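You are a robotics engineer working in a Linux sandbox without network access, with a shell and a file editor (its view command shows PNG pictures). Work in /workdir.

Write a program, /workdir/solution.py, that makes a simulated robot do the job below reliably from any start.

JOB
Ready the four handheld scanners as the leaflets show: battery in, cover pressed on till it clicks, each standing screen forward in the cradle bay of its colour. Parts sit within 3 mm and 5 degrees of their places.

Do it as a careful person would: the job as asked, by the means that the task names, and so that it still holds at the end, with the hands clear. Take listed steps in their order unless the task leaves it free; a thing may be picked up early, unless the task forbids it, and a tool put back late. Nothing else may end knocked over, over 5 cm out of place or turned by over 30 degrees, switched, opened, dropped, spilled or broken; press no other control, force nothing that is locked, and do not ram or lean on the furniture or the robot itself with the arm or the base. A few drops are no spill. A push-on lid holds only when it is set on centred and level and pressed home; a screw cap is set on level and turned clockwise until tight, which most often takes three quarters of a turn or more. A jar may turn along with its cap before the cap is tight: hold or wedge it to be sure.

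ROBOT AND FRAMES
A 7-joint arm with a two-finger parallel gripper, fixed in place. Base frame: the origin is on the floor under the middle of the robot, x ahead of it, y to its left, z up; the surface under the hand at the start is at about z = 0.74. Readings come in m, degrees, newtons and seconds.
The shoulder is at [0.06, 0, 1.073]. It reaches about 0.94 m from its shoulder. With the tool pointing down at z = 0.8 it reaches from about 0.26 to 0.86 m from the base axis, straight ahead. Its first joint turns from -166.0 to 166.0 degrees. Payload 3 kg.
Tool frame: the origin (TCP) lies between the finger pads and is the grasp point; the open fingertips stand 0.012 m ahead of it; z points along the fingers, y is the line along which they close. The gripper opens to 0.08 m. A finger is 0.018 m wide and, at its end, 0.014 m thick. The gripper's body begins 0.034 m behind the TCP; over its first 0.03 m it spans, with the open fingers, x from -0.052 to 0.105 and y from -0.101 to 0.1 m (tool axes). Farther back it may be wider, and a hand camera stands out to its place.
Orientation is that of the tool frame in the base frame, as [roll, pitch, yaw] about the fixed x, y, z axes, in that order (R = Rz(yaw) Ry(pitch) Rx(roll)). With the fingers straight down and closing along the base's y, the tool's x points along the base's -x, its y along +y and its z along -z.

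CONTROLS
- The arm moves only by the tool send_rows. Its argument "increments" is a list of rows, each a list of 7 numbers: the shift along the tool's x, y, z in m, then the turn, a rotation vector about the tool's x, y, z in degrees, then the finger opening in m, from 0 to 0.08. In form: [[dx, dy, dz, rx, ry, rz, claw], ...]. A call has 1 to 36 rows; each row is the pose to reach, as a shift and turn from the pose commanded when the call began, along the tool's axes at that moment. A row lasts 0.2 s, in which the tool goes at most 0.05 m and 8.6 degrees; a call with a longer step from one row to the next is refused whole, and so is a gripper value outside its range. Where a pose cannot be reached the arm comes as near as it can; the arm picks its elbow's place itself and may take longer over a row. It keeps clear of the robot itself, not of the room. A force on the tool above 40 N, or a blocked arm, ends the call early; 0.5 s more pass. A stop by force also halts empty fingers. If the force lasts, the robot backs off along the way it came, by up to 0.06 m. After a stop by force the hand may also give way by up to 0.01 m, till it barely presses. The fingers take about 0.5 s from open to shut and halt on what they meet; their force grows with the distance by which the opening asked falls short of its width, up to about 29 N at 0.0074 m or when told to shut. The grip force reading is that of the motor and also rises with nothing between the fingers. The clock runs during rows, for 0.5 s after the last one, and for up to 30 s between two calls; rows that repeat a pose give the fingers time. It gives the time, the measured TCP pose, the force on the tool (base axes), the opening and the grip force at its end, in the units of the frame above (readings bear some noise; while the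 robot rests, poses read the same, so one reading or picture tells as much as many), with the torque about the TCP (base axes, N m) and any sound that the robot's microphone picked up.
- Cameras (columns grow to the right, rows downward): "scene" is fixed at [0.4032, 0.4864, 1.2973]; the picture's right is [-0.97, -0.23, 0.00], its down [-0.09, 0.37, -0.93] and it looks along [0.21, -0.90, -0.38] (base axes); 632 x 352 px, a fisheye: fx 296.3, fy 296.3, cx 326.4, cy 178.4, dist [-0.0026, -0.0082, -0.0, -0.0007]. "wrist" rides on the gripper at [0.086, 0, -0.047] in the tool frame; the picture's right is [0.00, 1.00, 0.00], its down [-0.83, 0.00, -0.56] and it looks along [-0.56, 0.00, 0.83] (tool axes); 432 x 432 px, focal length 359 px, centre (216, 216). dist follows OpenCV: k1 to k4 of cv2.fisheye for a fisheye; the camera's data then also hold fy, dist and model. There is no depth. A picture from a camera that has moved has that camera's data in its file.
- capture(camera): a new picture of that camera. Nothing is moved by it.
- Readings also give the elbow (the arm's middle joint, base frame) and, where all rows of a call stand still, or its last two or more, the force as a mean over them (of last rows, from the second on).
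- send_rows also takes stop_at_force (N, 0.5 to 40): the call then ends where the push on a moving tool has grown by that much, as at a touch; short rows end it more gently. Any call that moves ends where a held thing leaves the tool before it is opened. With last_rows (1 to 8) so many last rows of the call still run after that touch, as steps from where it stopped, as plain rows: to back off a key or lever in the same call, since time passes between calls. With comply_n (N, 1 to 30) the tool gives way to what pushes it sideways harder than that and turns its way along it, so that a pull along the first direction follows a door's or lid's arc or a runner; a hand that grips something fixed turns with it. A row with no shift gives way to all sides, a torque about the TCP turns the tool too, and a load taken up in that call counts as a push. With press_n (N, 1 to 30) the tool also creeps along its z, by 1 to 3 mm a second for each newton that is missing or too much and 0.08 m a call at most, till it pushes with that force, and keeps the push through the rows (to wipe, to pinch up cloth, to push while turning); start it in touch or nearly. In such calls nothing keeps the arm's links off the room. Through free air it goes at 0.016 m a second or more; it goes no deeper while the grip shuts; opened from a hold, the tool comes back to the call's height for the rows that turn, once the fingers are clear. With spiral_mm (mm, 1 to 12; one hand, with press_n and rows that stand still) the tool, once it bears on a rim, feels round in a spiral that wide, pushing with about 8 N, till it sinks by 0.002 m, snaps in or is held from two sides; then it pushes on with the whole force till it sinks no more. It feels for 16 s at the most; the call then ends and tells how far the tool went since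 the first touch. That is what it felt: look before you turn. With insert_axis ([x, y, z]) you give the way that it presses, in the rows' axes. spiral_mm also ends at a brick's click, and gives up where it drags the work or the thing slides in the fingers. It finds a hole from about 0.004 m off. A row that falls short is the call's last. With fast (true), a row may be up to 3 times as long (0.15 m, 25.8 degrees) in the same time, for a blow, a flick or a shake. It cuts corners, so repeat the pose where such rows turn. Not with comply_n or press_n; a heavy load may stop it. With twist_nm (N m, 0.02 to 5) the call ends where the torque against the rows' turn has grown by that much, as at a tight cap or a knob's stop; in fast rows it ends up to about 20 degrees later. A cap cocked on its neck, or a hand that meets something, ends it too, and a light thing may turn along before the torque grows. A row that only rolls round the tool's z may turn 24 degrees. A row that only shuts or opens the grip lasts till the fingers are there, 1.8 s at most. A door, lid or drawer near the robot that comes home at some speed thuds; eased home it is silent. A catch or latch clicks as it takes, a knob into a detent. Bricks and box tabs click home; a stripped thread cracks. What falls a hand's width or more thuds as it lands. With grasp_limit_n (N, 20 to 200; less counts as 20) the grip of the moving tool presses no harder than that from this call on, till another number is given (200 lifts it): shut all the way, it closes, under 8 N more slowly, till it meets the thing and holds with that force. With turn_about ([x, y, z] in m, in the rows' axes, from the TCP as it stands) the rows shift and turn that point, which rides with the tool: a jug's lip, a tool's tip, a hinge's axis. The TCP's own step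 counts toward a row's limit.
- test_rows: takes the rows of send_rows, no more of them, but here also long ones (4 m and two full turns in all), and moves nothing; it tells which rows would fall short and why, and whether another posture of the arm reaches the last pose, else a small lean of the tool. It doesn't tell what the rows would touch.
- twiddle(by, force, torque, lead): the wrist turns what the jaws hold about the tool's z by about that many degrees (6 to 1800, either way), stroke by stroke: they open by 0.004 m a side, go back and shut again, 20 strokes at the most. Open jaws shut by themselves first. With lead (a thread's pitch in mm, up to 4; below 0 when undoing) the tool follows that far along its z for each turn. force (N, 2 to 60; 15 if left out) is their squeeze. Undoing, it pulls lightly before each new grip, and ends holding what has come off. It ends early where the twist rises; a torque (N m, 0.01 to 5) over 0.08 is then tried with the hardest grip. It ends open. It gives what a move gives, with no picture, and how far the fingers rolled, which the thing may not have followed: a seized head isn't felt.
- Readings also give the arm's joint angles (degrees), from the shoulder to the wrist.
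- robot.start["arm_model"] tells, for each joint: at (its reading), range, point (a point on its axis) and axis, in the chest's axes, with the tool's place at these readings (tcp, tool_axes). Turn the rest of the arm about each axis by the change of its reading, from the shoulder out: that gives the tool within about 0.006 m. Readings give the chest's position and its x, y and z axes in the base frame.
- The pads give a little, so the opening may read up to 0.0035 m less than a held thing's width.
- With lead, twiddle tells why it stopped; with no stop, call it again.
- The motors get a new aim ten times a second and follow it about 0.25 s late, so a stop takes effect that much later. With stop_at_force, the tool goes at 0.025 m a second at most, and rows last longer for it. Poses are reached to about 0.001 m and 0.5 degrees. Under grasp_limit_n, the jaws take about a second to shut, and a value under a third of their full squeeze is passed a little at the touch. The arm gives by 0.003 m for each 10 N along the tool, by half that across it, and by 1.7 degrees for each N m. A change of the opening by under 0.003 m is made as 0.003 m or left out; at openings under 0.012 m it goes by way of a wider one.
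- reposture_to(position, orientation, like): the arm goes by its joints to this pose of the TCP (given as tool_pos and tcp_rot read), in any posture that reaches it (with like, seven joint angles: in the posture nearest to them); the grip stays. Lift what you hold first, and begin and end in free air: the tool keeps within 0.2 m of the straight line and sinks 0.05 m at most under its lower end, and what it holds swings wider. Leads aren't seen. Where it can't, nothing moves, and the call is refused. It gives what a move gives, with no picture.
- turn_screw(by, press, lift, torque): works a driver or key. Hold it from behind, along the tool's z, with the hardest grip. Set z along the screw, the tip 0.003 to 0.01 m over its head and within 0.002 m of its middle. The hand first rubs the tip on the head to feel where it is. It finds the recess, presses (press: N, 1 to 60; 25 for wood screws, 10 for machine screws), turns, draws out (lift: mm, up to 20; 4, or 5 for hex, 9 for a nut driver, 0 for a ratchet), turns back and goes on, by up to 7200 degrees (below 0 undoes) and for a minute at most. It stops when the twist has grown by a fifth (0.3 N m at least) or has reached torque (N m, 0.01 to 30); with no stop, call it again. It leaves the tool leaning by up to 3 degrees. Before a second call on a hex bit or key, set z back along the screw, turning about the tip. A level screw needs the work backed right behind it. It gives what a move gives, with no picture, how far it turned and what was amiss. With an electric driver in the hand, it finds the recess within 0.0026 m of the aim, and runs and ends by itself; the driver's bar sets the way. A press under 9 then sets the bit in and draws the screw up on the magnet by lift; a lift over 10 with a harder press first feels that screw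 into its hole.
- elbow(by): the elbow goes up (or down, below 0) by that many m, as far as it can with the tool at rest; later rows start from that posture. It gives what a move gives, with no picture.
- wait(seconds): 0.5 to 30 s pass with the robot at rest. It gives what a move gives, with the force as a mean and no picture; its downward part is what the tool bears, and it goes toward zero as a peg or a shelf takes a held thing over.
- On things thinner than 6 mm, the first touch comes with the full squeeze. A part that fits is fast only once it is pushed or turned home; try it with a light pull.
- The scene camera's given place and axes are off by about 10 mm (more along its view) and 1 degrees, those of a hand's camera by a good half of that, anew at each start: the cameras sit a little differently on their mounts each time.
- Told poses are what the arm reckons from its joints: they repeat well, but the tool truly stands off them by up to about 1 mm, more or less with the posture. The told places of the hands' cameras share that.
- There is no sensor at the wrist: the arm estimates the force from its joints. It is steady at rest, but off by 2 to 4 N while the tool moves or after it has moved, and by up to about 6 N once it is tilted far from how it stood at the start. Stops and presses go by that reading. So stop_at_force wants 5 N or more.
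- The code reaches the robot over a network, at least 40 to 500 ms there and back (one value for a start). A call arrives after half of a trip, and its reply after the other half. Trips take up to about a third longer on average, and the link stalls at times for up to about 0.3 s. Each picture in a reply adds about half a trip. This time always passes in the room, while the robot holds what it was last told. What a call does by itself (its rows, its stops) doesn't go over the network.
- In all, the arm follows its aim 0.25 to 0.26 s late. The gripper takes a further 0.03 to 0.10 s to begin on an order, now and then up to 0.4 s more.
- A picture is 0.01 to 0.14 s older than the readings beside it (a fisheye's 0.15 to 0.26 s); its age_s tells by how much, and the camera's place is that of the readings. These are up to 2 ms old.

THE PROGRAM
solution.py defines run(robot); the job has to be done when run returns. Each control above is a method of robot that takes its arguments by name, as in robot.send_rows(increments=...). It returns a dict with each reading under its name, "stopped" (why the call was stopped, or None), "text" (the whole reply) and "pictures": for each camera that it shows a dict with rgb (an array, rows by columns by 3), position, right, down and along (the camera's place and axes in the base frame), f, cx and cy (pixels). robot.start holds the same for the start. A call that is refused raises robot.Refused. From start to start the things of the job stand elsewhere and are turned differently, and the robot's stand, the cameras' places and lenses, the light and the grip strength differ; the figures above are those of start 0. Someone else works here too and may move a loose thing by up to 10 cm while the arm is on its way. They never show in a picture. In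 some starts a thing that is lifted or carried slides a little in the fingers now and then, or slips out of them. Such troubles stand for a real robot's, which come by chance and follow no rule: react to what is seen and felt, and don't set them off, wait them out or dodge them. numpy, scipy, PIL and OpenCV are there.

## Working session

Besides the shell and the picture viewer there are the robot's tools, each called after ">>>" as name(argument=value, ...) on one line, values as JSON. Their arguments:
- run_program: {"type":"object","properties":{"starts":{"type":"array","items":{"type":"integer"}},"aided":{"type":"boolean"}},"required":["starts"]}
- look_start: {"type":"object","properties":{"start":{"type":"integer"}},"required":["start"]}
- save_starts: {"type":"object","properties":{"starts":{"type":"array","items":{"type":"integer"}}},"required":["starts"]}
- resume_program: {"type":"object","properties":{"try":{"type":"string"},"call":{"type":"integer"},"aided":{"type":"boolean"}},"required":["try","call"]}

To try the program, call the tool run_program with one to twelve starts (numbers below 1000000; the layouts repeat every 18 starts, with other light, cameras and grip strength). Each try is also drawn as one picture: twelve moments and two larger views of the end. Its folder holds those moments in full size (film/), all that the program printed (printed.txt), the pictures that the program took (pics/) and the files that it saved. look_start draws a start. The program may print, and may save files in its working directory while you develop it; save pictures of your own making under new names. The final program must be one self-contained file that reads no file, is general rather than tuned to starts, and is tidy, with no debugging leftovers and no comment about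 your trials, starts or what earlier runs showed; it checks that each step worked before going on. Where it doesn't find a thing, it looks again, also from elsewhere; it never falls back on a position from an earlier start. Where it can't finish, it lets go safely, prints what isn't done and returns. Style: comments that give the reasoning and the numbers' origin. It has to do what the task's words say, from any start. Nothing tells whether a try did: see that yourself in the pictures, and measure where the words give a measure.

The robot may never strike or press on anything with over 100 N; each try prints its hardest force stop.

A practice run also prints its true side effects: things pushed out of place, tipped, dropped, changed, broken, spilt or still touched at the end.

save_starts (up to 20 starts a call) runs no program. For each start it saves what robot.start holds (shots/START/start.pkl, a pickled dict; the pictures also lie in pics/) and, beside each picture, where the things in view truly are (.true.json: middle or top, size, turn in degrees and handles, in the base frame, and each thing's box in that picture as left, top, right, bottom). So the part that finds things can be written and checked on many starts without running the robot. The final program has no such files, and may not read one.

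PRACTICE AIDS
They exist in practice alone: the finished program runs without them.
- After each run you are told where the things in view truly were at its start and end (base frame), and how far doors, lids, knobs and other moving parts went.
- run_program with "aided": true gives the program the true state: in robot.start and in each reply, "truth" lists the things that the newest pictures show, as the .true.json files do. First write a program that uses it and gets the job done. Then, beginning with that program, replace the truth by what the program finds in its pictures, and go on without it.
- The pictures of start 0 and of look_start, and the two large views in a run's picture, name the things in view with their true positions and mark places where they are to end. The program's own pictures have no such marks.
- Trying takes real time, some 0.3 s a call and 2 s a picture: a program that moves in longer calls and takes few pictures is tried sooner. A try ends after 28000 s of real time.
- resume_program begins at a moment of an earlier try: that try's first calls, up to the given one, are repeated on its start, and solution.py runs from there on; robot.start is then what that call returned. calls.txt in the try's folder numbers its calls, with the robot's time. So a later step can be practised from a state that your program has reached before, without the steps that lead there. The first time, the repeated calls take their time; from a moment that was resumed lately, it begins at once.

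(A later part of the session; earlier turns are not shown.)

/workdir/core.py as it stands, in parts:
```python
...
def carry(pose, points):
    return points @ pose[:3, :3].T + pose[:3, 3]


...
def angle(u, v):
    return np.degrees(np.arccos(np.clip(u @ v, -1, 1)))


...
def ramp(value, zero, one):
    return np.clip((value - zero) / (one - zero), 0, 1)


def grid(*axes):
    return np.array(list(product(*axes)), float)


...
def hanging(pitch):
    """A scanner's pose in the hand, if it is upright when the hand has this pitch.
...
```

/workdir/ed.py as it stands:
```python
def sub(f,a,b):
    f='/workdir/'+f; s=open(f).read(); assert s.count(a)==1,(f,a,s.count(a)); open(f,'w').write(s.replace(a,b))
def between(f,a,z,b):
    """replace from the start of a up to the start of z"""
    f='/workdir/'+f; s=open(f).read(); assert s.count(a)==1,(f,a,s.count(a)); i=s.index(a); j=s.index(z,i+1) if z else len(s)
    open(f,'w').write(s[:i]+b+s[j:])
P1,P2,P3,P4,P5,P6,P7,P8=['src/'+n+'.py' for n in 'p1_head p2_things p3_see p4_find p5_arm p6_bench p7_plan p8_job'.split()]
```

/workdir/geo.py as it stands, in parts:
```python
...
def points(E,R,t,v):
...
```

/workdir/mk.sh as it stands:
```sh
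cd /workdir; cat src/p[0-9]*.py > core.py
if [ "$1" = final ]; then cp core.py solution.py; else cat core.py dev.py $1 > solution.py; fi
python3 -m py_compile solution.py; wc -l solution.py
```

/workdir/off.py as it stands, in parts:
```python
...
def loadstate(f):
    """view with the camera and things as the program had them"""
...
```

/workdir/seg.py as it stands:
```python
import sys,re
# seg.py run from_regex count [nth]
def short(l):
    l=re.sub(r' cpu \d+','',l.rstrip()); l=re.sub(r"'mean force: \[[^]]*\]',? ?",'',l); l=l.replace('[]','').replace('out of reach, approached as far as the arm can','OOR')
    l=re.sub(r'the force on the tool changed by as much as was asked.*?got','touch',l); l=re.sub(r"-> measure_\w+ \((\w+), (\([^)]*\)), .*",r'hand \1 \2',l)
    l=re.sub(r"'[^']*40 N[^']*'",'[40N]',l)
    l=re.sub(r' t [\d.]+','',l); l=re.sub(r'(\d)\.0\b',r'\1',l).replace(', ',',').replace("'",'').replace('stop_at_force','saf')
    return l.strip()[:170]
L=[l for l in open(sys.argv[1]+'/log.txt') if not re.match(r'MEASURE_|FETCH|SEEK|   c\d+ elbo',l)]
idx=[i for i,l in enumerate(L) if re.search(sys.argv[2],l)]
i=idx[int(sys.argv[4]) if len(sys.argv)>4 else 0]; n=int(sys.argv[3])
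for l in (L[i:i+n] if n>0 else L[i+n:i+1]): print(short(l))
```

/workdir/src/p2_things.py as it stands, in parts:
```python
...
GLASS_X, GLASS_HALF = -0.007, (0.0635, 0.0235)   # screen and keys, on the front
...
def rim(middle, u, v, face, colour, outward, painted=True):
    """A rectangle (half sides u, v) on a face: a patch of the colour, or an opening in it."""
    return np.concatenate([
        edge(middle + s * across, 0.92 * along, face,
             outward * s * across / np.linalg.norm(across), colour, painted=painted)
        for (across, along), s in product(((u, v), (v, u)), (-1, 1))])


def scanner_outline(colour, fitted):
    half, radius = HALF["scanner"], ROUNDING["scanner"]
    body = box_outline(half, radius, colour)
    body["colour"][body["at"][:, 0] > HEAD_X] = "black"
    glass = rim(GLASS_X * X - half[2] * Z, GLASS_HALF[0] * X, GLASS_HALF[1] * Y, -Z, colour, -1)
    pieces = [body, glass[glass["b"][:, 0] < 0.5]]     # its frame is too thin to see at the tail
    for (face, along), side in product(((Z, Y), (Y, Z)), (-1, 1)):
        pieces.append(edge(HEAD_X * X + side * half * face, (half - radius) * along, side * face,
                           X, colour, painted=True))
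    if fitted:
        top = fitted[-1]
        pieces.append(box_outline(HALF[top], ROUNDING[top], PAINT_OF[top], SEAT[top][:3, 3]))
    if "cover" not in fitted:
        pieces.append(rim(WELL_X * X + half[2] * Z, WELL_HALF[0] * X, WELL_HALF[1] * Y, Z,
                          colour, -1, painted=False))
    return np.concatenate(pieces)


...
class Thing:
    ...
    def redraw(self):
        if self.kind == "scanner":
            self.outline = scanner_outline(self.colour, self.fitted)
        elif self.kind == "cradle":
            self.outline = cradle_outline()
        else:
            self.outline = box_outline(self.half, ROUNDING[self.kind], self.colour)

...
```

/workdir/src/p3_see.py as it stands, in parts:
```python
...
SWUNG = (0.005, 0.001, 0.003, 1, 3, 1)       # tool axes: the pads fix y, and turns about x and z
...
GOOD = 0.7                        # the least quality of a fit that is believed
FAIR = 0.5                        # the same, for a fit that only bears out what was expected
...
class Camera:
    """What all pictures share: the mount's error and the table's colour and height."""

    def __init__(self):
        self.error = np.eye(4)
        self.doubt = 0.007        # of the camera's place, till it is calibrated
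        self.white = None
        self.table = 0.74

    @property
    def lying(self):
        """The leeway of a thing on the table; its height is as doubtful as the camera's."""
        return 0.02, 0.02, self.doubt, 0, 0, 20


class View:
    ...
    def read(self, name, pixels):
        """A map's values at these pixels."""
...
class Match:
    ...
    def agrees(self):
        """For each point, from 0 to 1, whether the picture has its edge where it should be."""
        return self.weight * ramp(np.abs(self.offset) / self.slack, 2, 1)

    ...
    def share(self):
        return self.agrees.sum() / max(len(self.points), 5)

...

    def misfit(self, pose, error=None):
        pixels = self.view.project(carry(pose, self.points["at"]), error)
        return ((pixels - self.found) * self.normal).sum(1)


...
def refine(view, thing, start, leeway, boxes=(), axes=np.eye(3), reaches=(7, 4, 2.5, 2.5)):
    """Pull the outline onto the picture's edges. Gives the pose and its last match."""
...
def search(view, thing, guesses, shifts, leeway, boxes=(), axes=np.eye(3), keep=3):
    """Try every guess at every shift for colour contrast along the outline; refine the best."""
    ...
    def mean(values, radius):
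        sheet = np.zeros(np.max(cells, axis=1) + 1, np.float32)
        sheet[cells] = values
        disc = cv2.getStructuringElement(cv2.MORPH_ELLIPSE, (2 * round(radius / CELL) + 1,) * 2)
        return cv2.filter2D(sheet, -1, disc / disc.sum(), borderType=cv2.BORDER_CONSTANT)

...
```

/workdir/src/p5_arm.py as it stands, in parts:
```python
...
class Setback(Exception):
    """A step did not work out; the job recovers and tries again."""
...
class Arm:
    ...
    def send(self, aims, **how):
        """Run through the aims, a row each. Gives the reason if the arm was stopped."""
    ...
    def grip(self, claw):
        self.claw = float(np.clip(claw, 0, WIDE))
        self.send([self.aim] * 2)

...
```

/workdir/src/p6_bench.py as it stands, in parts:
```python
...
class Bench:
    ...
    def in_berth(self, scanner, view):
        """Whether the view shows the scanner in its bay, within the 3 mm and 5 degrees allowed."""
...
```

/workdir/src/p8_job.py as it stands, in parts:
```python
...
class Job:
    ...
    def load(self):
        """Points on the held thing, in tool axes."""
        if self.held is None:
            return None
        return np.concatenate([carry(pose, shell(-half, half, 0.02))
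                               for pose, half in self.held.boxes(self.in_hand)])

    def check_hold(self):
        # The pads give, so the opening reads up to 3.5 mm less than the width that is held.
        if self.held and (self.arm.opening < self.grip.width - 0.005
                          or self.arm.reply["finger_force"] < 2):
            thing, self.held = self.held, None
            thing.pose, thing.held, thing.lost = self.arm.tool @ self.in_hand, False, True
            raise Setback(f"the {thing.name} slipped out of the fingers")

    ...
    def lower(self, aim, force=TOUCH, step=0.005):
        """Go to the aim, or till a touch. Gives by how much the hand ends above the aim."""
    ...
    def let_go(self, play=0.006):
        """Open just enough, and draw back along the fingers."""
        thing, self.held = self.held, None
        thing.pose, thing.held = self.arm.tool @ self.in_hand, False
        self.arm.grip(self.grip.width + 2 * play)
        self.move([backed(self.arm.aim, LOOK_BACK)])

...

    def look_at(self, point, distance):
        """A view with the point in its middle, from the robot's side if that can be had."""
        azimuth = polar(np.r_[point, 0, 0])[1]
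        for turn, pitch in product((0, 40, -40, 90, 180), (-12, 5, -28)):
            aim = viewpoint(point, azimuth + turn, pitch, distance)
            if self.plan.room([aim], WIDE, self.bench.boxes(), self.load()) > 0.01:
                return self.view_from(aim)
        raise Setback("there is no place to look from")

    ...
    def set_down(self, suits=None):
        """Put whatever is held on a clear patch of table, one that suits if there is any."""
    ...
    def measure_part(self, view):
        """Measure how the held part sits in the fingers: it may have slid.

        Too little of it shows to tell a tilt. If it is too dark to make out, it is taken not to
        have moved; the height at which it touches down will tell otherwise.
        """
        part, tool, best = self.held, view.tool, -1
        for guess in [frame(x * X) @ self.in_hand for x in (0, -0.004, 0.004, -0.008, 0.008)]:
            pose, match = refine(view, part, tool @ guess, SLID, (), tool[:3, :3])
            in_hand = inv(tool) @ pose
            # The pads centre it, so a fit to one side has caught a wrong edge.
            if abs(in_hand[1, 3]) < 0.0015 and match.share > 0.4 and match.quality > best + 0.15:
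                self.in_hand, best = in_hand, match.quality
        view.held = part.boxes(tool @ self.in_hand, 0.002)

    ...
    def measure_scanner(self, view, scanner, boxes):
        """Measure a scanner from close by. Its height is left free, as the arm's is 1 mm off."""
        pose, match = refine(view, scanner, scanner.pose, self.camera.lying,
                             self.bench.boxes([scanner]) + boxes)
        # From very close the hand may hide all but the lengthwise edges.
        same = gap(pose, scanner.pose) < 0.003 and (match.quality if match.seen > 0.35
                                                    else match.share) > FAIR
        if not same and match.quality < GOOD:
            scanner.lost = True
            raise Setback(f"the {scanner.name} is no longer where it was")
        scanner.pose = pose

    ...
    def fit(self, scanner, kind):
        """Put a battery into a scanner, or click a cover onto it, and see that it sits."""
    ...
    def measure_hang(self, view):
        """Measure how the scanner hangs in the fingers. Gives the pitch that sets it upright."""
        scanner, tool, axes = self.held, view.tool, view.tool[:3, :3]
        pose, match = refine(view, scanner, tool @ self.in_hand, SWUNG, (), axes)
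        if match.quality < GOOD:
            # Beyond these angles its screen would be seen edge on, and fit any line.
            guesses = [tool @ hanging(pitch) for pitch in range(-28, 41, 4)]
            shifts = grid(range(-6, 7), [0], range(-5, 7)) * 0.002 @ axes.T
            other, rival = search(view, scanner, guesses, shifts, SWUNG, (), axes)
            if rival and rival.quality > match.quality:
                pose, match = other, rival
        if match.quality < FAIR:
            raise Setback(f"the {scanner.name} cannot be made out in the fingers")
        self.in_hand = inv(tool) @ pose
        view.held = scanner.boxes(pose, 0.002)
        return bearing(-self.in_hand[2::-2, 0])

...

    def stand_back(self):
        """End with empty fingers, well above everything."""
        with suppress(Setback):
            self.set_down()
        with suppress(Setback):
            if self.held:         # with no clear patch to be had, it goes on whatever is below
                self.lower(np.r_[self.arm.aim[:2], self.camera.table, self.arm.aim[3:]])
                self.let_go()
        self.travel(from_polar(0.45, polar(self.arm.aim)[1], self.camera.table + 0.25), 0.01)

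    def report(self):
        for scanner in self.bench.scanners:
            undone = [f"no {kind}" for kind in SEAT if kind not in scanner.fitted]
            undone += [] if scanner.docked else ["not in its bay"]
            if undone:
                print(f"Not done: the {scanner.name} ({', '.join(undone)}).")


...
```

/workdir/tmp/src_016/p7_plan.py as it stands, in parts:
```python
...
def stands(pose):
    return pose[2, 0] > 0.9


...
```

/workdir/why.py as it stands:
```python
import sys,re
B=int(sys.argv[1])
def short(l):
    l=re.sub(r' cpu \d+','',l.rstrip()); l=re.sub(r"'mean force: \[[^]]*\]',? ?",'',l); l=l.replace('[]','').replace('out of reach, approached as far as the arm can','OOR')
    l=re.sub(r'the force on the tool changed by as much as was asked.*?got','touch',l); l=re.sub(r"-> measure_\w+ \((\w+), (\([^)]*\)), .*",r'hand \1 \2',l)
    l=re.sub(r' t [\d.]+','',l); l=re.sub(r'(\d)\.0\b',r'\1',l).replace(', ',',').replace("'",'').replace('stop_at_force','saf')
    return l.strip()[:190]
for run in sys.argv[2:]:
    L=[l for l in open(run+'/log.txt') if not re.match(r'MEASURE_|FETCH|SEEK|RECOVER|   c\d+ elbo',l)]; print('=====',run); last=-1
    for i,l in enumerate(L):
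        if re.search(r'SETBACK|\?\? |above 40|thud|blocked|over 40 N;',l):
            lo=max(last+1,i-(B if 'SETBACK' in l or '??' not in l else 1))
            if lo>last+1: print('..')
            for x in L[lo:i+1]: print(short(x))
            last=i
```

View /workdir/tmp/a.png

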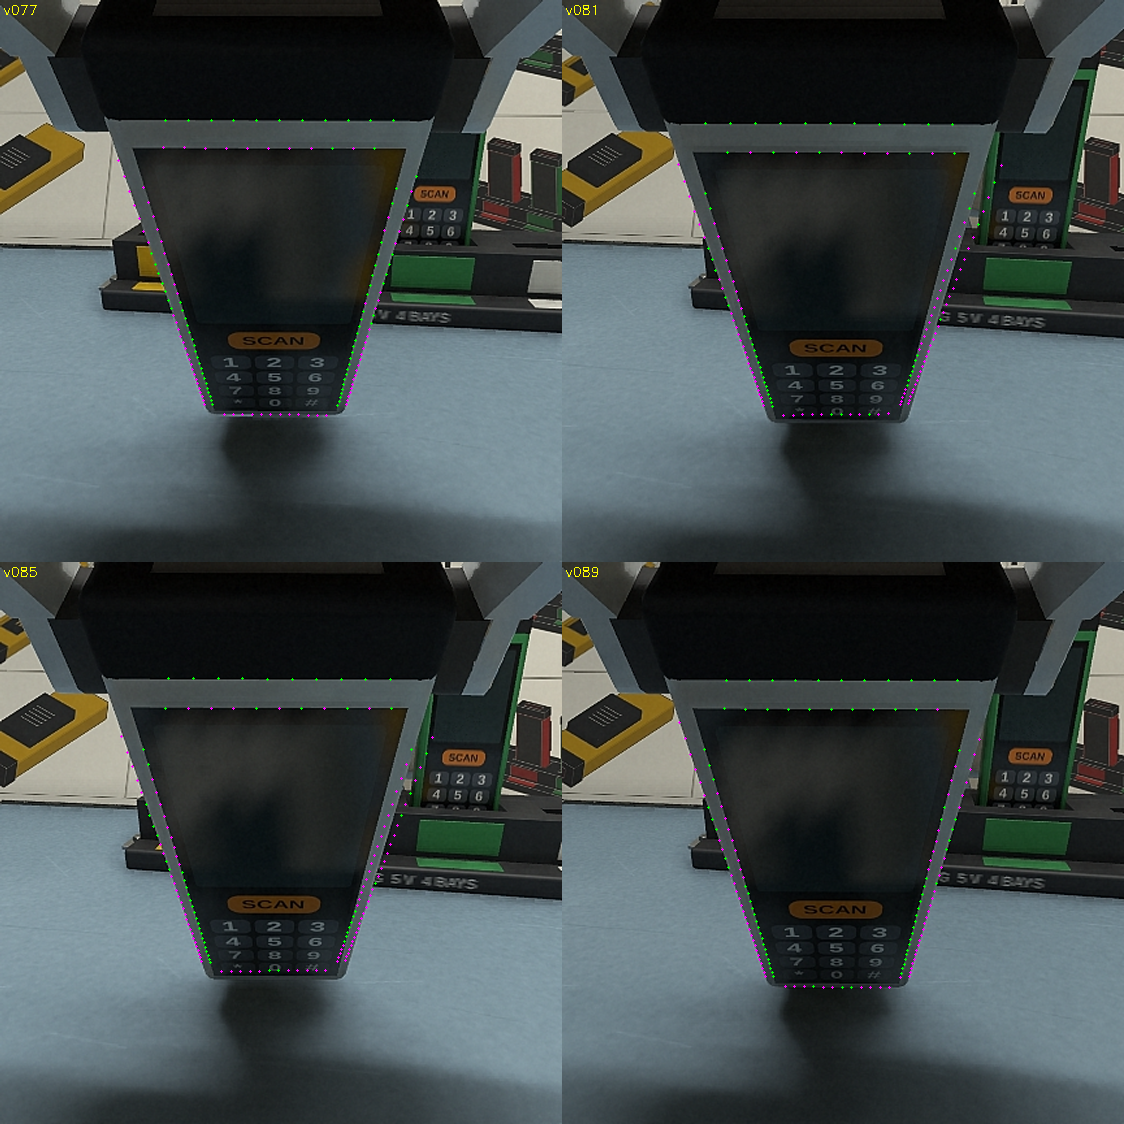

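```bash
cd /workdir; cat > tmp/hangset.py <<'E'
exec(open('/workdir/off.py').read())
import re
out=[]
for r in sorted(glob.glob('runs/01[5-7]_start*')):
    L=open(r+'/log.txt').read().split('\n')
    for i,l in enumerate(L):
        if l.startswith('MEASURE_HANG'):
            m=re.search(r'LOOK (v\d+)',L[i-1]+L[i-2]+L[i-3])
            if m: out.append(r+'/'+m.group(1)+'.pkl')
pickle.dump(out,open('tmp/hangset.pkl','wb')); print(len(out))
E
python3 tmp/hangset.py
cat > tmp/t3.py <<'E'
exec(open('/workdir/off.py').read())
files=pickle.load(open('tmp/hangset.pkl','rb'))
def measure(v,s,ih):
    tool=v.tool; axes=tool[:3,:3]
    pose,m=refine(v,s,tool@ih,SWUNG,(),axes); searched=0
    if m.quality<GOOD:
        guesses=[tool@hanging(p) for p in range(-28,41,4)]; shifts=grid(range(-6,7),[0],range(-5,7))*0.002@axes.T
        p2,m2=search(v,s,guesses,shifts,SWUNG,(),axes); searched=1
        if m2 and m2.quality>m.quality: pose,m=p2,m2
    return pose,m,searched
rows=[]
for f in files:
    v,b=loadstate(f)
    if not v.heldname: continue
    s=[s for s in b.scanners if s.name==v.heldname][0]
    ts=[t for t in v.truth or [] if s.colour in t['name']]
    if not ts or s.colour!='white': continue
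    t=ts[0]; res=[]
    for mode in (0,1):
        s.redraw()
        if mode: s.outline['colour'][s.outline['painted']]='light'
        p,m,se=measure(v,s,v.in_hand)
        d=v.tool[:3,:3].T@(p[:3,3]-t['centre'])*1000
        res.append('q %.2f p %.2f %s d %5.1f %5.1f %5.1f t %5.1f'%(m.quality,m.agrees[m.points['painted']].mean(),'S' if se else ' ',*d,angle(p[:3,2],Z)-t['tilt']))
    print(f[5:-4].ljust(17),'%3.0f'%t['tilt'],' | '.join(res))
E
python3 tmp/t3.py
```

```text
103
017_start0/v071    68 q 0.90 p 1.00   d  -1.6  -0.2  -1.5 t  -0.1 | q 0.90 p 1.00   d  -1.6  -0.2  -1.5 t  -0.1
017_start0/v072    91 q 0.86 p 1.00   d  -1.9  -0.3  -1.3 t  -0.4 | q 0.86 p 1.00   d  -1.9  -0.3  -1.3 t  -0.4
017_start14/v073   61 q 0.72 p 1.00   d  -0.0   0.4  -1.3 t   0.2 | q 0.73 p 1.00   d  -0.0   0.4  -1.3 t   0.2
017_start14/v074   91 q 0.89 p 1.00   d   1.1  -0.2  -0.8 t   0.2 | q 0.89 p 1.00   d   1.1  -0.2  -0.8 t   0.2
017_start15/v076   65 q 0.88 p 1.00   d  -0.1  -0.2  -1.5 t  -0.1 | q 0.88 p 1.00   d  -0.1  -0.2  -1.5 t  -0.1
017_start15/v077   90 q 0.86 p 1.00   d  -1.4   0.3  -1.1 t   0.4 | q 0.86 p 1.00   d  -1.4   0.3  -1.1 t   0.4
017_start16/v072   49 q 0.52 p 0.53 S d   5.6  -1.9  -1.6 t   3.8 | q 0.68 p 1.00 S d  -0.6   0.7  -1.0 t  -0.2
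017_start16/v073   88 q 0.95 p 0.95   d  -0.2   0.3  -2.1 t   0.2 | q 0.97 p 1.00   d  -0.2   0.3  -2.1 t   0.2
017_start16/v074   90 q 0.87 p 0.97   d  -0.2   0.8  -1.2 t   0.2 | q 0.89 p 1.00   d  -0.2   0.8  -1.2 t   0.2
017_start2/v069    73 q 0.75 p 1.00 S d  -0.7  -1.0  -0.7 t  -0.6 | q 0.75 p 1.00 S d  -0.7  -1.0  -0.7 t  -0.6
017_start2/v070    92 q 0.80 p 1.00   d   0.7   0.7  -1.7 t  -0.5 | q 0.80 p 1.00   d   0.7   0.7  -1.7 t  -0.5
017_start2/v071    90 q 0.77 p 1.00   d   0.2   0.3  -1.8 t   0.2 | q 0.77 p 1.00   d   0.2   0.3  -1.8 t   0.2
017_start20/v076   48 q 0.54 p 0.94 S d  -0.6   0.2  -0.4 t  -0.5 | q 0.57 p 1.00 S d  -0.5   0.2  -0.6 t  -0.6
017_start20/v077   90 q 0.98 p 1.00   d   0.6   0.7  -0.7 t  -0.1 | q 0.98 p 1.00   d   0.6   0.7  -0.7 t  -0.1
017_start20/v078   90 q 0.87 p 1.00   d  -0.6   0.6  -0.9 t  -0.2 | q 0.87 p 1.00   d  -0.6   0.6  -0.9 t  -0.2
017_start23/v075   58 q 0.64 p 0.75 S d  -0.9   0.8  -1.1 t  -0.0 | q 0.77 p 1.00   d  -1.0   0.8  -0.9 t   0.0
017_start23/v076   92 q 0.96 p 0.95   d  -0.6   0.5  -1.6 t  -0.3 | q 0.98 p 1.00   d  -0.6   0.5  -1.6 t  -0.3
017_start23/v077   90 q 0.85 p 0.99   d  -1.3   0.9  -1.0 t   0.1 | q 0.86 p 1.00   d  -1.3   0.9  -1.0 t   0.1
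017_start23/v078   90 q 0.85 p 1.00   d  -0.9   1.5  -1.4 t   0.2 | q 0.85 p 1.00   d  -0.9   1.5  -1.4 t   0.2
017_start5/v089    63 q 0.58 p 0.66 S d   0.1  -0.3  -0.7 t   0.3 | q 0.73 p 1.00   d   0.0  -0.3  -0.6 t   0.4
017_start5/v090    91 q 0.88 p 1.00   d   0.3  -0.1  -1.1 t  -0.1 | q 0.88 p 1.00   d   0.3  -0.1  -1.1 t  -0.1
017_start7/v077    57 q 0.44 p 0.70 S d  -1.1   1.1  -1.6 t   0.0 | q 0.63 p 1.00 S d  -1.2   1.1  -1.3 t   0.2
017_start7/v081    58 q 0.43 p 0.64 S d   0.7   0.9  -5.3 t  -2.6 | q 0.59 p 1.00 S d  -0.4   1.4  -1.6 t   0.2
017_start7/v085    58 q 0.44 p 0.61 S d   0.5   1.2  -4.5 t  -3.0 | q 0.61 p 1.00 S d  -0.5   1.7  -0.8 t  -0.2
017_start7/v089    59 q 0.50 p 0.75 S d  -0.8   1.4  -1.1 t   0.0 | q 0.61 p 1.00 S d  -0.9   1.4  -1.0 t   0.1
017_start7/v090    92 q 0.89 p 1.00   d   0.2   1.6  -1.5 t  -0.4 | q 0.89 p 1.00   d   0.2   1.6  -1.5 t  -0.4
017_start8/v065    70 q 0.74 p 0.94 S d  -0.4  -0.9  -0.9 t  -0.3 | q 0.77 p 1.00 S d  -0.4  -0.9  -1.0 t  -0.4
017_start8/v066    91 q 0.84 p 1.00   d   0.4  -1.3  -0.1 t   0.0 | q 0.84 p 1.00   d   0.4  -1.3  -0.1 t   0.0
017_start8/v067    90 q 0.83 p 1.00   d   0.3  -0.9  -0.5 t   0.3 | q 0.83 p 1.00   d   0.3  -0.9  -0.5 t   0.3
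```

```bash
cd /workdir; cat > tmp/st.py <<'E'
import re,glob,sys,numpy as np,collections
D=collections.defaultdict(list)
for r in sorted(glob.glob(sys.argv[1])):
    for l in open(r+'/log.txt'):
        m=re.match(r"\s+fit (\w+) ([\w ]+?) q ([\d.]+) seen ([\d.]+) d \(\[([^]]*)\], \[([^]]*)\]\)",l)
        if m:
            d=np.array(eval('['+m[5]+']')); a=np.array(eval('['+m[6]+']'))
            D[m[1],m[2].split()[-1]].append((float(m[3]),float(m[4]),np.linalg.norm(d),np.abs(a).max(),r[5:],m[2],d))
for k,v in sorted(D.items()):
    q=np.array([x[:4] for x in v]); print(k,len(v),'q',np.percentile(q[:,0],[0,5,50]).round(2),'seen',np.percentile(q[:,1],[0,50]).round(2),'gap',np.percentile(q[:,2],[50,95,100]).round(1),'ang',np.percentile(q[:,3],[50,95,100]).round(1))
    if k[0] in sys.argv[2:]:
        for x in sorted(v,key=lambda x:x[0])[:4]+sorted(v,key=lambda x:-x[2])[:4]: print('     ',x[4:6],x[0],x[1],x[6],x[3])
E
python3 tmp/st.py 'runs/017_*' in_berth check_seat measure_scanner dock
```

```text
('check_seat', 'battery') 40 q [0.79 0.83 0.92] seen [0.78 0.8 ] gap [0.5 1.1 1.1] ang [0.4 1.2 1.4]
      ('017_start5', 'battery') 0.79 0.8 [ 0.6 -0.2  0.3] 0.6
      ('017_start16', 'battery') 0.81 0.8 [ 0.2 -0.1  0.5] 0.9
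      ('017_start0', 'battery') 0.83 0.8 [ 0.1 -0.2 -0.1] 0.2
      ('017_start2', 'battery') 0.83 0.8 [-0.2 -0.4 -0.2] 0.2
      ('017_start23', 'battery') 0.83 0.8 [ 1.1 -0.3 -0.1] 0.5
      ('017_start2', 'battery') 0.99 0.8 [ 0.8 -0.6 -0.5] 0.2
      ('017_start16', 'battery') 0.85 0.8 [0.3 0.5 0.9] 0.4
      ('017_start15', 'battery') 0.96 0.8 [ 0.9 -0.2 -0.5] 0.5
('check_seat', 'cover') 40 q [0.84 0.96 1.  ] seen [1. 1.] gap [0.4 0.7 1. ] ang [0.3 0.8 1.2]
      ('017_start5', 'cover') 0.84 1.0 [0.6 0.  0.1] 1.2
      ('017_start23', 'cover') 0.88 1.0 [ 1.   0.  -0.3] 0.9
      ('017_start8', 'cover') 0.96 1.0 [ 0.4 -0.   0. ] 0.1
      ('017_start0', 'cover') 0.98 1.0 [ 0.2  0.1 -0.2] 0.5
      ('017_start23', 'cover') 0.88 1.0 [ 1.   0.  -0.3] 0.9
      ('017_start23', 'cover') 1.0 1.0 [ 0.8 -0.1 -0.5] 0.4
      ('017_start15', 'cover') 1.0 1.0 [ 0.6 -0.1 -0.3] 0.4
      ('017_start14', 'cover') 1.0 1.0 [ 0.5 -0.   0.4] 0.2
('contradicted', 'battery') 1 q [1. 1. 1.] seen [1. 1.] gap [3.6 3.6 3.6] ang [0. 0. 0.]
('contradicted', 'cover') 7 q [0.78 0.78 0.95] seen [0.82 1.  ] gap [3.2 4.4 4.5] ang [0.1 0.2 0.2]
('contradicted', 'scanner') 7 q [0.81 0.82 0.86] seen [0.74 0.96] gap [3.1 6.8 7.2] ang [0.2 0.9 1. ]
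('dock', 'cradle') 50 q [0.   0.   0.33] seen [0.   0.29] gap [0.3 1.1 2.3] ang [0.  0.2 0.2]
      ('017_start0', 'cradle') 0.0 0.0 [0. 0. 0.] 0.0
      ('017_start16', 'cradle') 0.0 0.0 [0. 0. 0.] 0.0
      ('017_start16', 'cradle') 0.0 0.0 [0. 0. 0.] 0.0
      ('017_start2', 'cradle') 0.0 0.0 [0. 0. 0.] 0.0
      ('017_start23', 'cradle') 0.73 0.41 [2.1 1.  0. ] 0.1
      ('017_start23', 'cradle') 0.33 0.21 [1.1 1.1 0. ] 0.1
      ('017_start0', 'cradle') 0.33 0.28 [1.2 0.2 0. ] 0.1
      ('017_start0', 'cradle') 0.33 0.21 [0.8 0.3 0. ] 0.0
('in_berth', 'scanner') 41 q [0.   0.84 0.98] seen [0.   0.83] gap [0.9 1.3 1.5] ang [0.3 0.5 0.5]
      ('017_start20', 'green scanner') 0.0 0.0 [0. 0. 0.] 0.0
      ('017_start14', 'white scanner') 0.83 0.83 [ 0.9 -0.2  0.2] 0.3
      ('017_start7', 'white scanner') 0.84 0.83 [ 1.1  0.7 -0.6] 0.2
      ('017_start2', 'white scanner') 0.89 0.83 [ 0.5 -1.2 -0.1] 0.5
      ('017_start0', 'red scanner') 1.0 0.83 [ 1.  -0.8  0.8] 0.3
      ('017_start7', 'white scanner') 0.84 0.83 [ 1.1  0.7 -0.6] 0.2
      ('017_start23', 'white scanner') 0.96 0.83 [ 1.2 -0.6 -0.1] 0.3
      ('017_start0', 'white scanner') 0.96 0.83 [1.3 0.1 0.3] 0.3
('measure_hang', 'scanner') 103 q [0.17 0.34 0.91] seen [0.82 0.84] gap [ 2.7 11.8 27.6] ang [ 1.5  8.9 21.7]
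('measure_scanner', 'scanner') 240 q [0.31 0.76 0.86] seen [0.13 0.52] gap [0.5 1.8 5.9] ang [0.1 0.3 0.9]
      ('017_start16', 'green scanner') 0.31 0.29 [-0.  -0.2 -0.1] 0.1
      ('017_start16', 'yellow scanner') 0.32 0.28 [-0.  -0.2 -0.2] 0.2
      ('017_start14', 'red scanner') 0.33 0.27 [ 0. -0. -0.] 0.0
      ('017_start15', 'white scanner') 0.33 0.14 [-0.   0.6 -0.1] 0.1
      ('017_start23', 'white scanner') 1.0 0.45 [-1.8  5.6  0.5] 0.2
      ('017_start15', 'yellow scanner') 0.86 0.57 [-0.4  5.4 -0.3] 0.5
      ('017_start0', 'red scanner') 0.89 0.57 [-1.2  4.5 -0.3] 0.1
      ('017_start23', 'green scanner') 0.97 0.45 [-0.6  3.6  0.2] 0.0
```

```bash
cd /workdir; cat > tmp/st2.py <<'E'
import re,glob,sys,numpy as np
for r in sorted(glob.glob(sys.argv[1])):
    out=[]; ind=False
    for l in open(r+'/log.txt'):
        if l.startswith('DOCK'): ind=True; out.append('|')
        m=re.match(r"\s+fit (dock|in_berth) ([\w ]+?) q ([\d.]+) seen ([\d.]+) d \(\[([^]]*)\]",l)
        if m and float(m[3])>.7: out.append(('C' if m[1]=='dock' else 'B')+'('+m[5].replace(' ','')+')')
        if ind and "'stop_at_force': 10" in l: out.append('F'+re.search(r'F (\[[^]]*\])',l)[1].replace(' ',''))
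    print(r[5:],' '.join(out))
E
python3 tmp/st2.py 'runs/01[67]_*' | cut -c1-260
```

```text
016_start10 | F[1.4,-0.7,3.1] | F[-1.2,-0.6,3.2] | F[-2.0,1.1,3.7] | F[-0.8,-0.5,1.6]
016_start11 | F[-0.4,-1.2,4.0] | C(-0.1,-0.4,0.0) F[-2.8,-0.1,5.1] | F[-1.9,-0.3,2.1] | F[-0.7,-0.5,5.3]
016_start12 | C(0.7,-1.3,0.0) C(0.1,-0.1,0.0) F[-0.2,-0.2,1.0] | C(-0.6,-0.1,0.0) F[0.4,1.3,0.7] | C(-0.6,0.1,0.0) F[-0.3,0.4,1.1] | C(-0.5,0.1,0.0) F[-0.7,-2.5,3.7]
016_start13 | C(-0.4,0.9,0.0) F[-1.0,0.3,3.2] | F[-1.1,0.2,5.0] | C(1.2,-0.1,0.0) F[0.0,-1.2,3.0] | C(0.9,-0.1,0.0) C(0.2,-0.1,0.0) F[-0.4,1.4,4.0]
016_start14 | C(0.3,-0.2,0.0) F[-0.7,0.2,4.4] | C(0.1,0.0,0.0) F[-0.2,0.3,2.8] | C(-0.4,-0.1,0.0) F[-0.9,0.8,3.4]
016_start15 | C(0.2,0.2,0.0) F[1.6,-1.2,2.2] | C(0.3,0.2,0.0) F[2.7,0.9,1.7] | C(-0.3,0.2,0.0) F[0.9,-0.2,2.5]
016_start16 | F[-0.1,-0.4,3.0] | F[0.3,-1.7,3.8] | | C(0.3,-0.8,0.0) C(-0.3,0.5,0.0) F[-0.3,0.1,3.4] | | |
016_start17 | C(1.0,-0.2,0.0) C(-0.2,0.2,0.0) F[0.3,1.2,3.2] | C(-0.2,-0.4,0.0) F[0.4,1.2,3.8] | C(-0.2,0.0,0.0) F[0.6,0.9,2.0] | C(-0.3,-0.1,0.0) F[-0.6,1.2,4.0]
016_start20 | | F[0.2,-3.7,3.5] | | C(-0.3,-0.2,0.0) F[0.1,-3.5,2.7] | | | | | | | | C(-0.2,-0.2,0.0) F[0.3,-3.0,4.6]
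016_start23 | F[0.3,2.7,4.2] | F[0.0,4.6,4.1] | F[0.9,2.7,3.1]
016_start8 
016_start9 | C(0.3,0.3,0.0) F[-0.5,-1.4,3.5] | C(0.0,-0.2,0.0) F[0.4,-3.5,4.1] | C(-0.4,0.3,0.0) F[1.1,-0.6,4.2] | C(0.1,-0.1,0.0) F[-1.7,0.1,4.8]
017_start0 | F[-3.6,-0.3,3.2] B(0.9,0.2,0.0) | F[-0.5,-0.3,2.8] B(1.0,-0.8,0.8) | F[-1.3,1.9,3.1] B(0.9,-0.4,0.4) | F[-1.5,0.7,5.3] B(1.3,0.1,0.3)
017_start14 | C(0.1,-0.6,0.0) C(-0.0,-0.0,0.0) F[-1.1,1.9,3.0] B(0.9,-0.5,-0.6) | C(-0.3,0.0,0.0) F[-1.1,0.0,4.2] B(0.8,0.4,-0.3) | C(-0.4,0.1,0.0) F[-0.1,0.4,4.2] B(0.5,0.8,0.2) | C(-0.1,0.2,0.0) F[-0.5,0.6,4.4] B(0.9,-0.2,0.2)
017_start15 | C(-0.1,0.0,0.0) F[1.7,-0.5,2.2] B(0.5,0.5,0.5) | C(0.5,0.1,0.0) F[0.7,-0.5,3.7] B(0.6,-0.1,-0.8) | C(0.3,0.3,0.0) C(-0.3,-0.3,0.0) F[0.3,1.7,2.4] B(0.6,-0.6,0.3) | C(-0.2,0.0,0.0) F[2.6,1.1,3.8] B(0.6,-0.7,0.6)
017_start16 | F[0.8,-0.4,2.3] B(0.5,0.0,-0.2) | C(-0.2,0.4,0.0) F[-0.4,1.0,3.0] B(0.4,0.4,-0.2) | C(0.5,0.1,0.0) C(-0.0,-0.3,0.0) F[-1.5,-0.3,2.8] B(0.3,-0.4,0.6) | C(0.7,0.1,0.0) F[0.2,0.6,2.2] B(0.5,0.0,-0.4)
017_start2 | F[1.5,-0.7,2.6] B(0.6,-0.6,-0.8) | F[1.8,-2.8,3.5] B(0.2,-0.3,-0.2) | F[2.4,0.1,3.1] B(0.5,-0.2,-0.1) | F[0.6,-0.7,3.7] B(0.5,-1.2,-0.1)
017_start20 | F[0.5,-3.6,4.1] B(0.7,-0.8,-0.2) | F[-0.7,-1.4,3.1] B(0.6,-0.4,0.4) | | F[0.6,-2.8,3.1] B(0.7,-0.1,-0.1) | C(-0.1,-0.3,0.0) F[0.5,-2.2,3.6] B(0.7,-0.6,0.3)
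017_start23 | F[1.8,2.4,5.2] B(1.0,-0.4,-0.3) | F[0.6,0.7,4.2] B(0.9,-0.2,0.3) | F[-0.2,1.9,4.0] B(0.9,-0.8,0.3) | C(2.1,1.0,0.0) F[0.4,1.9,3.2] B(1.2,-0.6,-0.1)
017_start5 | F[-0.7,-1.3,4.2] B(0.6,0.2,-0.3) | F[-0.5,-1.7,4.2] B(0.3,0.2,0.1) | F[0.1,0.6,3.4] B(0.7,0.0,0.5) | C(0.6,-0.0,0.0) F[0.7,1.3,2.9] B(0.6,0.4,0.3)
017_start7 | F[-0.8,-1.5,1.5] B(0.9,-0.2,-0.3) | C(-0.1,0.5,0.0) F[-0.3,-0.2,1.8] B(0.8,0.7,0.3) | F[0.3,0.3,1.3] B(1.0,-0.6,-0.4) | | | | C(0.3,-0.2,0.0) F[-0.8,-0.8,1.5] B(1.1,0.7,-0.6)
017_start8 | F[-1.3,-0.3,6.8] B(0.3,-0.1,-0.7) | F[-1.9,-0.5,4.5] B(0.6,0.0,-0.4) | F[-1.5,0.2,5.3] B(0.5,0.5,0.3) | F[-1.9,-0.1,7.0] B(0.5,-0.3,0.1)
```

```bash
cd /workdir; python3 why.py 6 runs/017_start20 | grep -v '??\|^LOOK\|^\.\.' | head -40; python3 seg.py runs/017_start20 'SETBACK the green' 14; grep -h -i 'slip\|left the\|thud' runs/01[4-7]_*/log.txt | grep -v SETBACK | sed 's/.*q \[[^]]*\]//' | sort | uniq -c
```

```text
===== runs/017_start20
c92 send 2  [96.2,539.3,842.5] F [0.5,-3.4,-1.3] o 0.052 0.1 q [76,21,9,129,-7,30,5]
c93 send 18 {saf: 7} [96.5,538.9,762.1] F [-0.3,-2.8,0.4] o 0.052 0.1 q [78,32,7,127,-11,21,8]
-> lower [-0.2,-0.4,-0.2] [-0.05,0.2]
-> reach_for ([0.541,86.105,0.762,-0.353,0],(0.052),(0.038))
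c94 send 2  [96.5,539.1,762.3] F [-0.5,-1.8,0.5] o 0.0371 40 q [78,32,7,127,-10,22,8]
c95 send 4  [96.3,538.6,820.2] F [1.9,-1.5,0.2] o 0 30.9 q [76,24,10,129,-8,28,6] [stopped in row 4: the held thing left the tool; the commanded pose is now the measured one]
!! SETBACK the battery slipped out of the fingers
c253 send 2  [403,227.4,754.3] F [0.8,-3.3,0.1] o 0.0558 40.8 q [30,23,2,151,-8,6,36]
c254 send 2  [403,227.4,754.3] F [0.8,-2.9,0.2] o 0.0598 0.1 q [29,23,2,151,-8,6,36]
c255 send 2  [403,227.4,754.4] F [0.8,-2.9,0.1] o 0.056 4.9 q [29,23,2,151,-8,6,36]
c256 send 2  [403,227.4,754.3] F [0.8,-3,0.1] o 0.059 0.1 q [29,23,2,151,-8,6,36]
c257 send 2  [403,227.4,754.3] F [0.5,-3.2,0.5] o 0.056 8 q [29,23,2,151,-8,6,36]
c258 send 19  [411.1,227.9,797.5] F [0.5,-2,-0.9] o 0.054 0.1 q [54,16,-21,156,-16,-1,47] [stopped in row 5: the held thing left the tool; the commanded pose is now the measured one]
!! SETBACK the green scanner slipped out of the fingers
!! SETBACK the green scanner slipped out of the fingers
RECOVER
c259 send 4  [411.1,228.1,840.2] F [1.7,-3.2,-0.3] o 0.054 0 q [58,7,-26,158,-19,7,48]
c260 send 9  [359.9,196.7,991] F [1.5,-1.3,-1.1] o 0.054 0 q [55,-21,-21,150,-8,62,7]
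LOOK v069 c261
fit in_berth green scanner q 0.00 seen 0.00 d ([0,0,0],[0,0,0]) (T,red handh,[61.5,-61.4,0.6],135,90)
-> seek
DOCK green scanner
SET_DOWN
RAISE_UP green scanner
REACH_FOR green scanner
SET_DOWN
c262 send 8  [405.3,227.7,834.1] F [1,-1.7,-1.1] o 0.08 0 q [54,8,-19,154,8,19,24]
LOOK v070 c263
      1  ['heard: thud']
      1  ['stopped in row 3: the held thing left the tool; the commanded pose is now the measured one']
      3  ['stopped in row 4: the held thing left the tool; the commanded pose is now the measured one']
      1  ['stopped in row 5: the held thing left the tool; the commanded pose is now the measured one']
      1  ['stopped in row 6: the held thing left the tool; the commanded pose is now the measured one']
```

```bash
cd /workdir; cp -r src tmp/src_017; cat > tmp/e.py <<'E'
exec(open('/workdir/ed.py').read())
sub(P2,'''    glass = rim(GLASS_X * X - half[2] * Z, GLASS_HALF[0] * X, GLASS_HALF[1] * Y, -Z, colour, -1)
''','''    # Lit from below, white takes on the table's colour; it is still brighter than black.
    paint = "light" if colour == "white" else colour
    glass = rim(GLASS_X * X - half[2] * Z, GLASS_HALF[0] * X, GLASS_HALF[1] * Y, -Z, paint, -1)
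''')
sub(P2,'''                           X, colour, painted=True))''','''                           X, paint, painted=True))''')
between(P3,"    @property\n    def agrees","    def misfit(self",'''    def share(self, group=slice(None)):
        """The share of the points, or of a group of them, that have their edge where it belongs."""
        agrees = (self.weight * ramp(np.abs(self.offset) / self.slack, 2, 1))[group]
        return agrees.sum() / max(len(agrees), 5)

    @property
    def quality(self):
        """The share of agreeing points; the worse of lengthwise and crosswise edges counts double.

        Or else a scanner that is shifted along itself, or taken end for end, would seem to fit.
        """
        lengthwise = np.abs(self.points["along"][:, 0]) > 0.5
        shares = [self.share(lengthwise), self.share(~lengthwise)]
        return (sum(shares) + min(shares)) / 3

''')
sub(P8,"match.share > 0.4","match.share() > 0.4")
sub(P8,"else match.share) > FAIR","else match.share()) > FAIR")
sub(P8,'''        if match.quality < FAIR:
            raise Setback(f"the {scanner.name} cannot be made out in the fingers")
''','''        # Its sides may be lost against what is behind it, but not the frame of its screen.
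        if match.quality < FAIR and match.share(match.points["painted"]) < 0.9:
            raise Setback(f"the {scanner.name} cannot be made out in the fingers")
''')
sub(P8,'''    def look_at(self, point, distance):''','''    def look_at(self, point, distance, pitches=(-12, 5, -28)):''')
sub(P8,'''product((0, 40, -40, 90, 180), (-12, 5, -28)):''','''product((0, 40, -40, 90, 180), pitches):''')
between(P8,"    def stand_back(self):","    def report(self):",'''    def stand_back(self):
        """End with empty fingers, well clear of everything, and see that the row still stands."""
        bench = self.bench
        with suppress(Setback):
            self.set_down()
        with suppress(Setback):
            if self.held:         # with no clear patch to be had, it goes on whatever is below
                self.lower(np.r_[self.arm.aim[:2], self.camera.table, self.arm.aim[3:]])
                self.let_go()
        standing = [scanner for scanner in bench.scanners if scanner.docked]
        if standing:
            view = self.look_at(carry(bench.cradle.pose, 0.11 * Z), 0.4, (20, 5))
            for scanner in standing:
                bench.in_berth(scanner, view)

''')
E
python3 tmp/e.py
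cat > inj.py <<'E'
# ===== fault injection (development only) =====
import random as _rnd
_J={}
_init=Job.__init__
def __init(s,robot):
    _init(s,robot); _J['job']=s; _rnd.seed(int(abs(robot.start['pictures']['wrist']['rgb'].astype(int).sum()))); _J['n']={'battery':0,'cover':0,'scanner':0}
Job.__init__=__init
_move=Job.move
def move(s,aims,**how):
    import sys
    who=sys._getframe(1).f_code.co_name
    if s.held and who=='travel' and _J['n'][s.held.kind]<(2 if s.held.kind=='scanner' else 1) and _rnd.random()<(0.45 if s.held.kind=='scanner' else 0.4):
        _J['n'][s.held.kind]+=1
        path=[a for p,q in zip([s.arm.aim,*aims],aims) for a in between(p,q,0.035,7)]
        k=_rnd.randint(1,len(path)); L('!! INJECT drop',s.held.name,k,'of',len(path))
        s.arm.send(path[:k]); claw=s.arm.claw; s.arm.grip(s.grip.width+0.006); s.arm.grip(0); s.check_hold()
    return _move(s,aims,**how)
Job.move=move
E
sh mk.sh inj.py; awk 'length>100{print FILENAME": "FNR": "length}' src/*.py
```

```text
1846 solution.py
```

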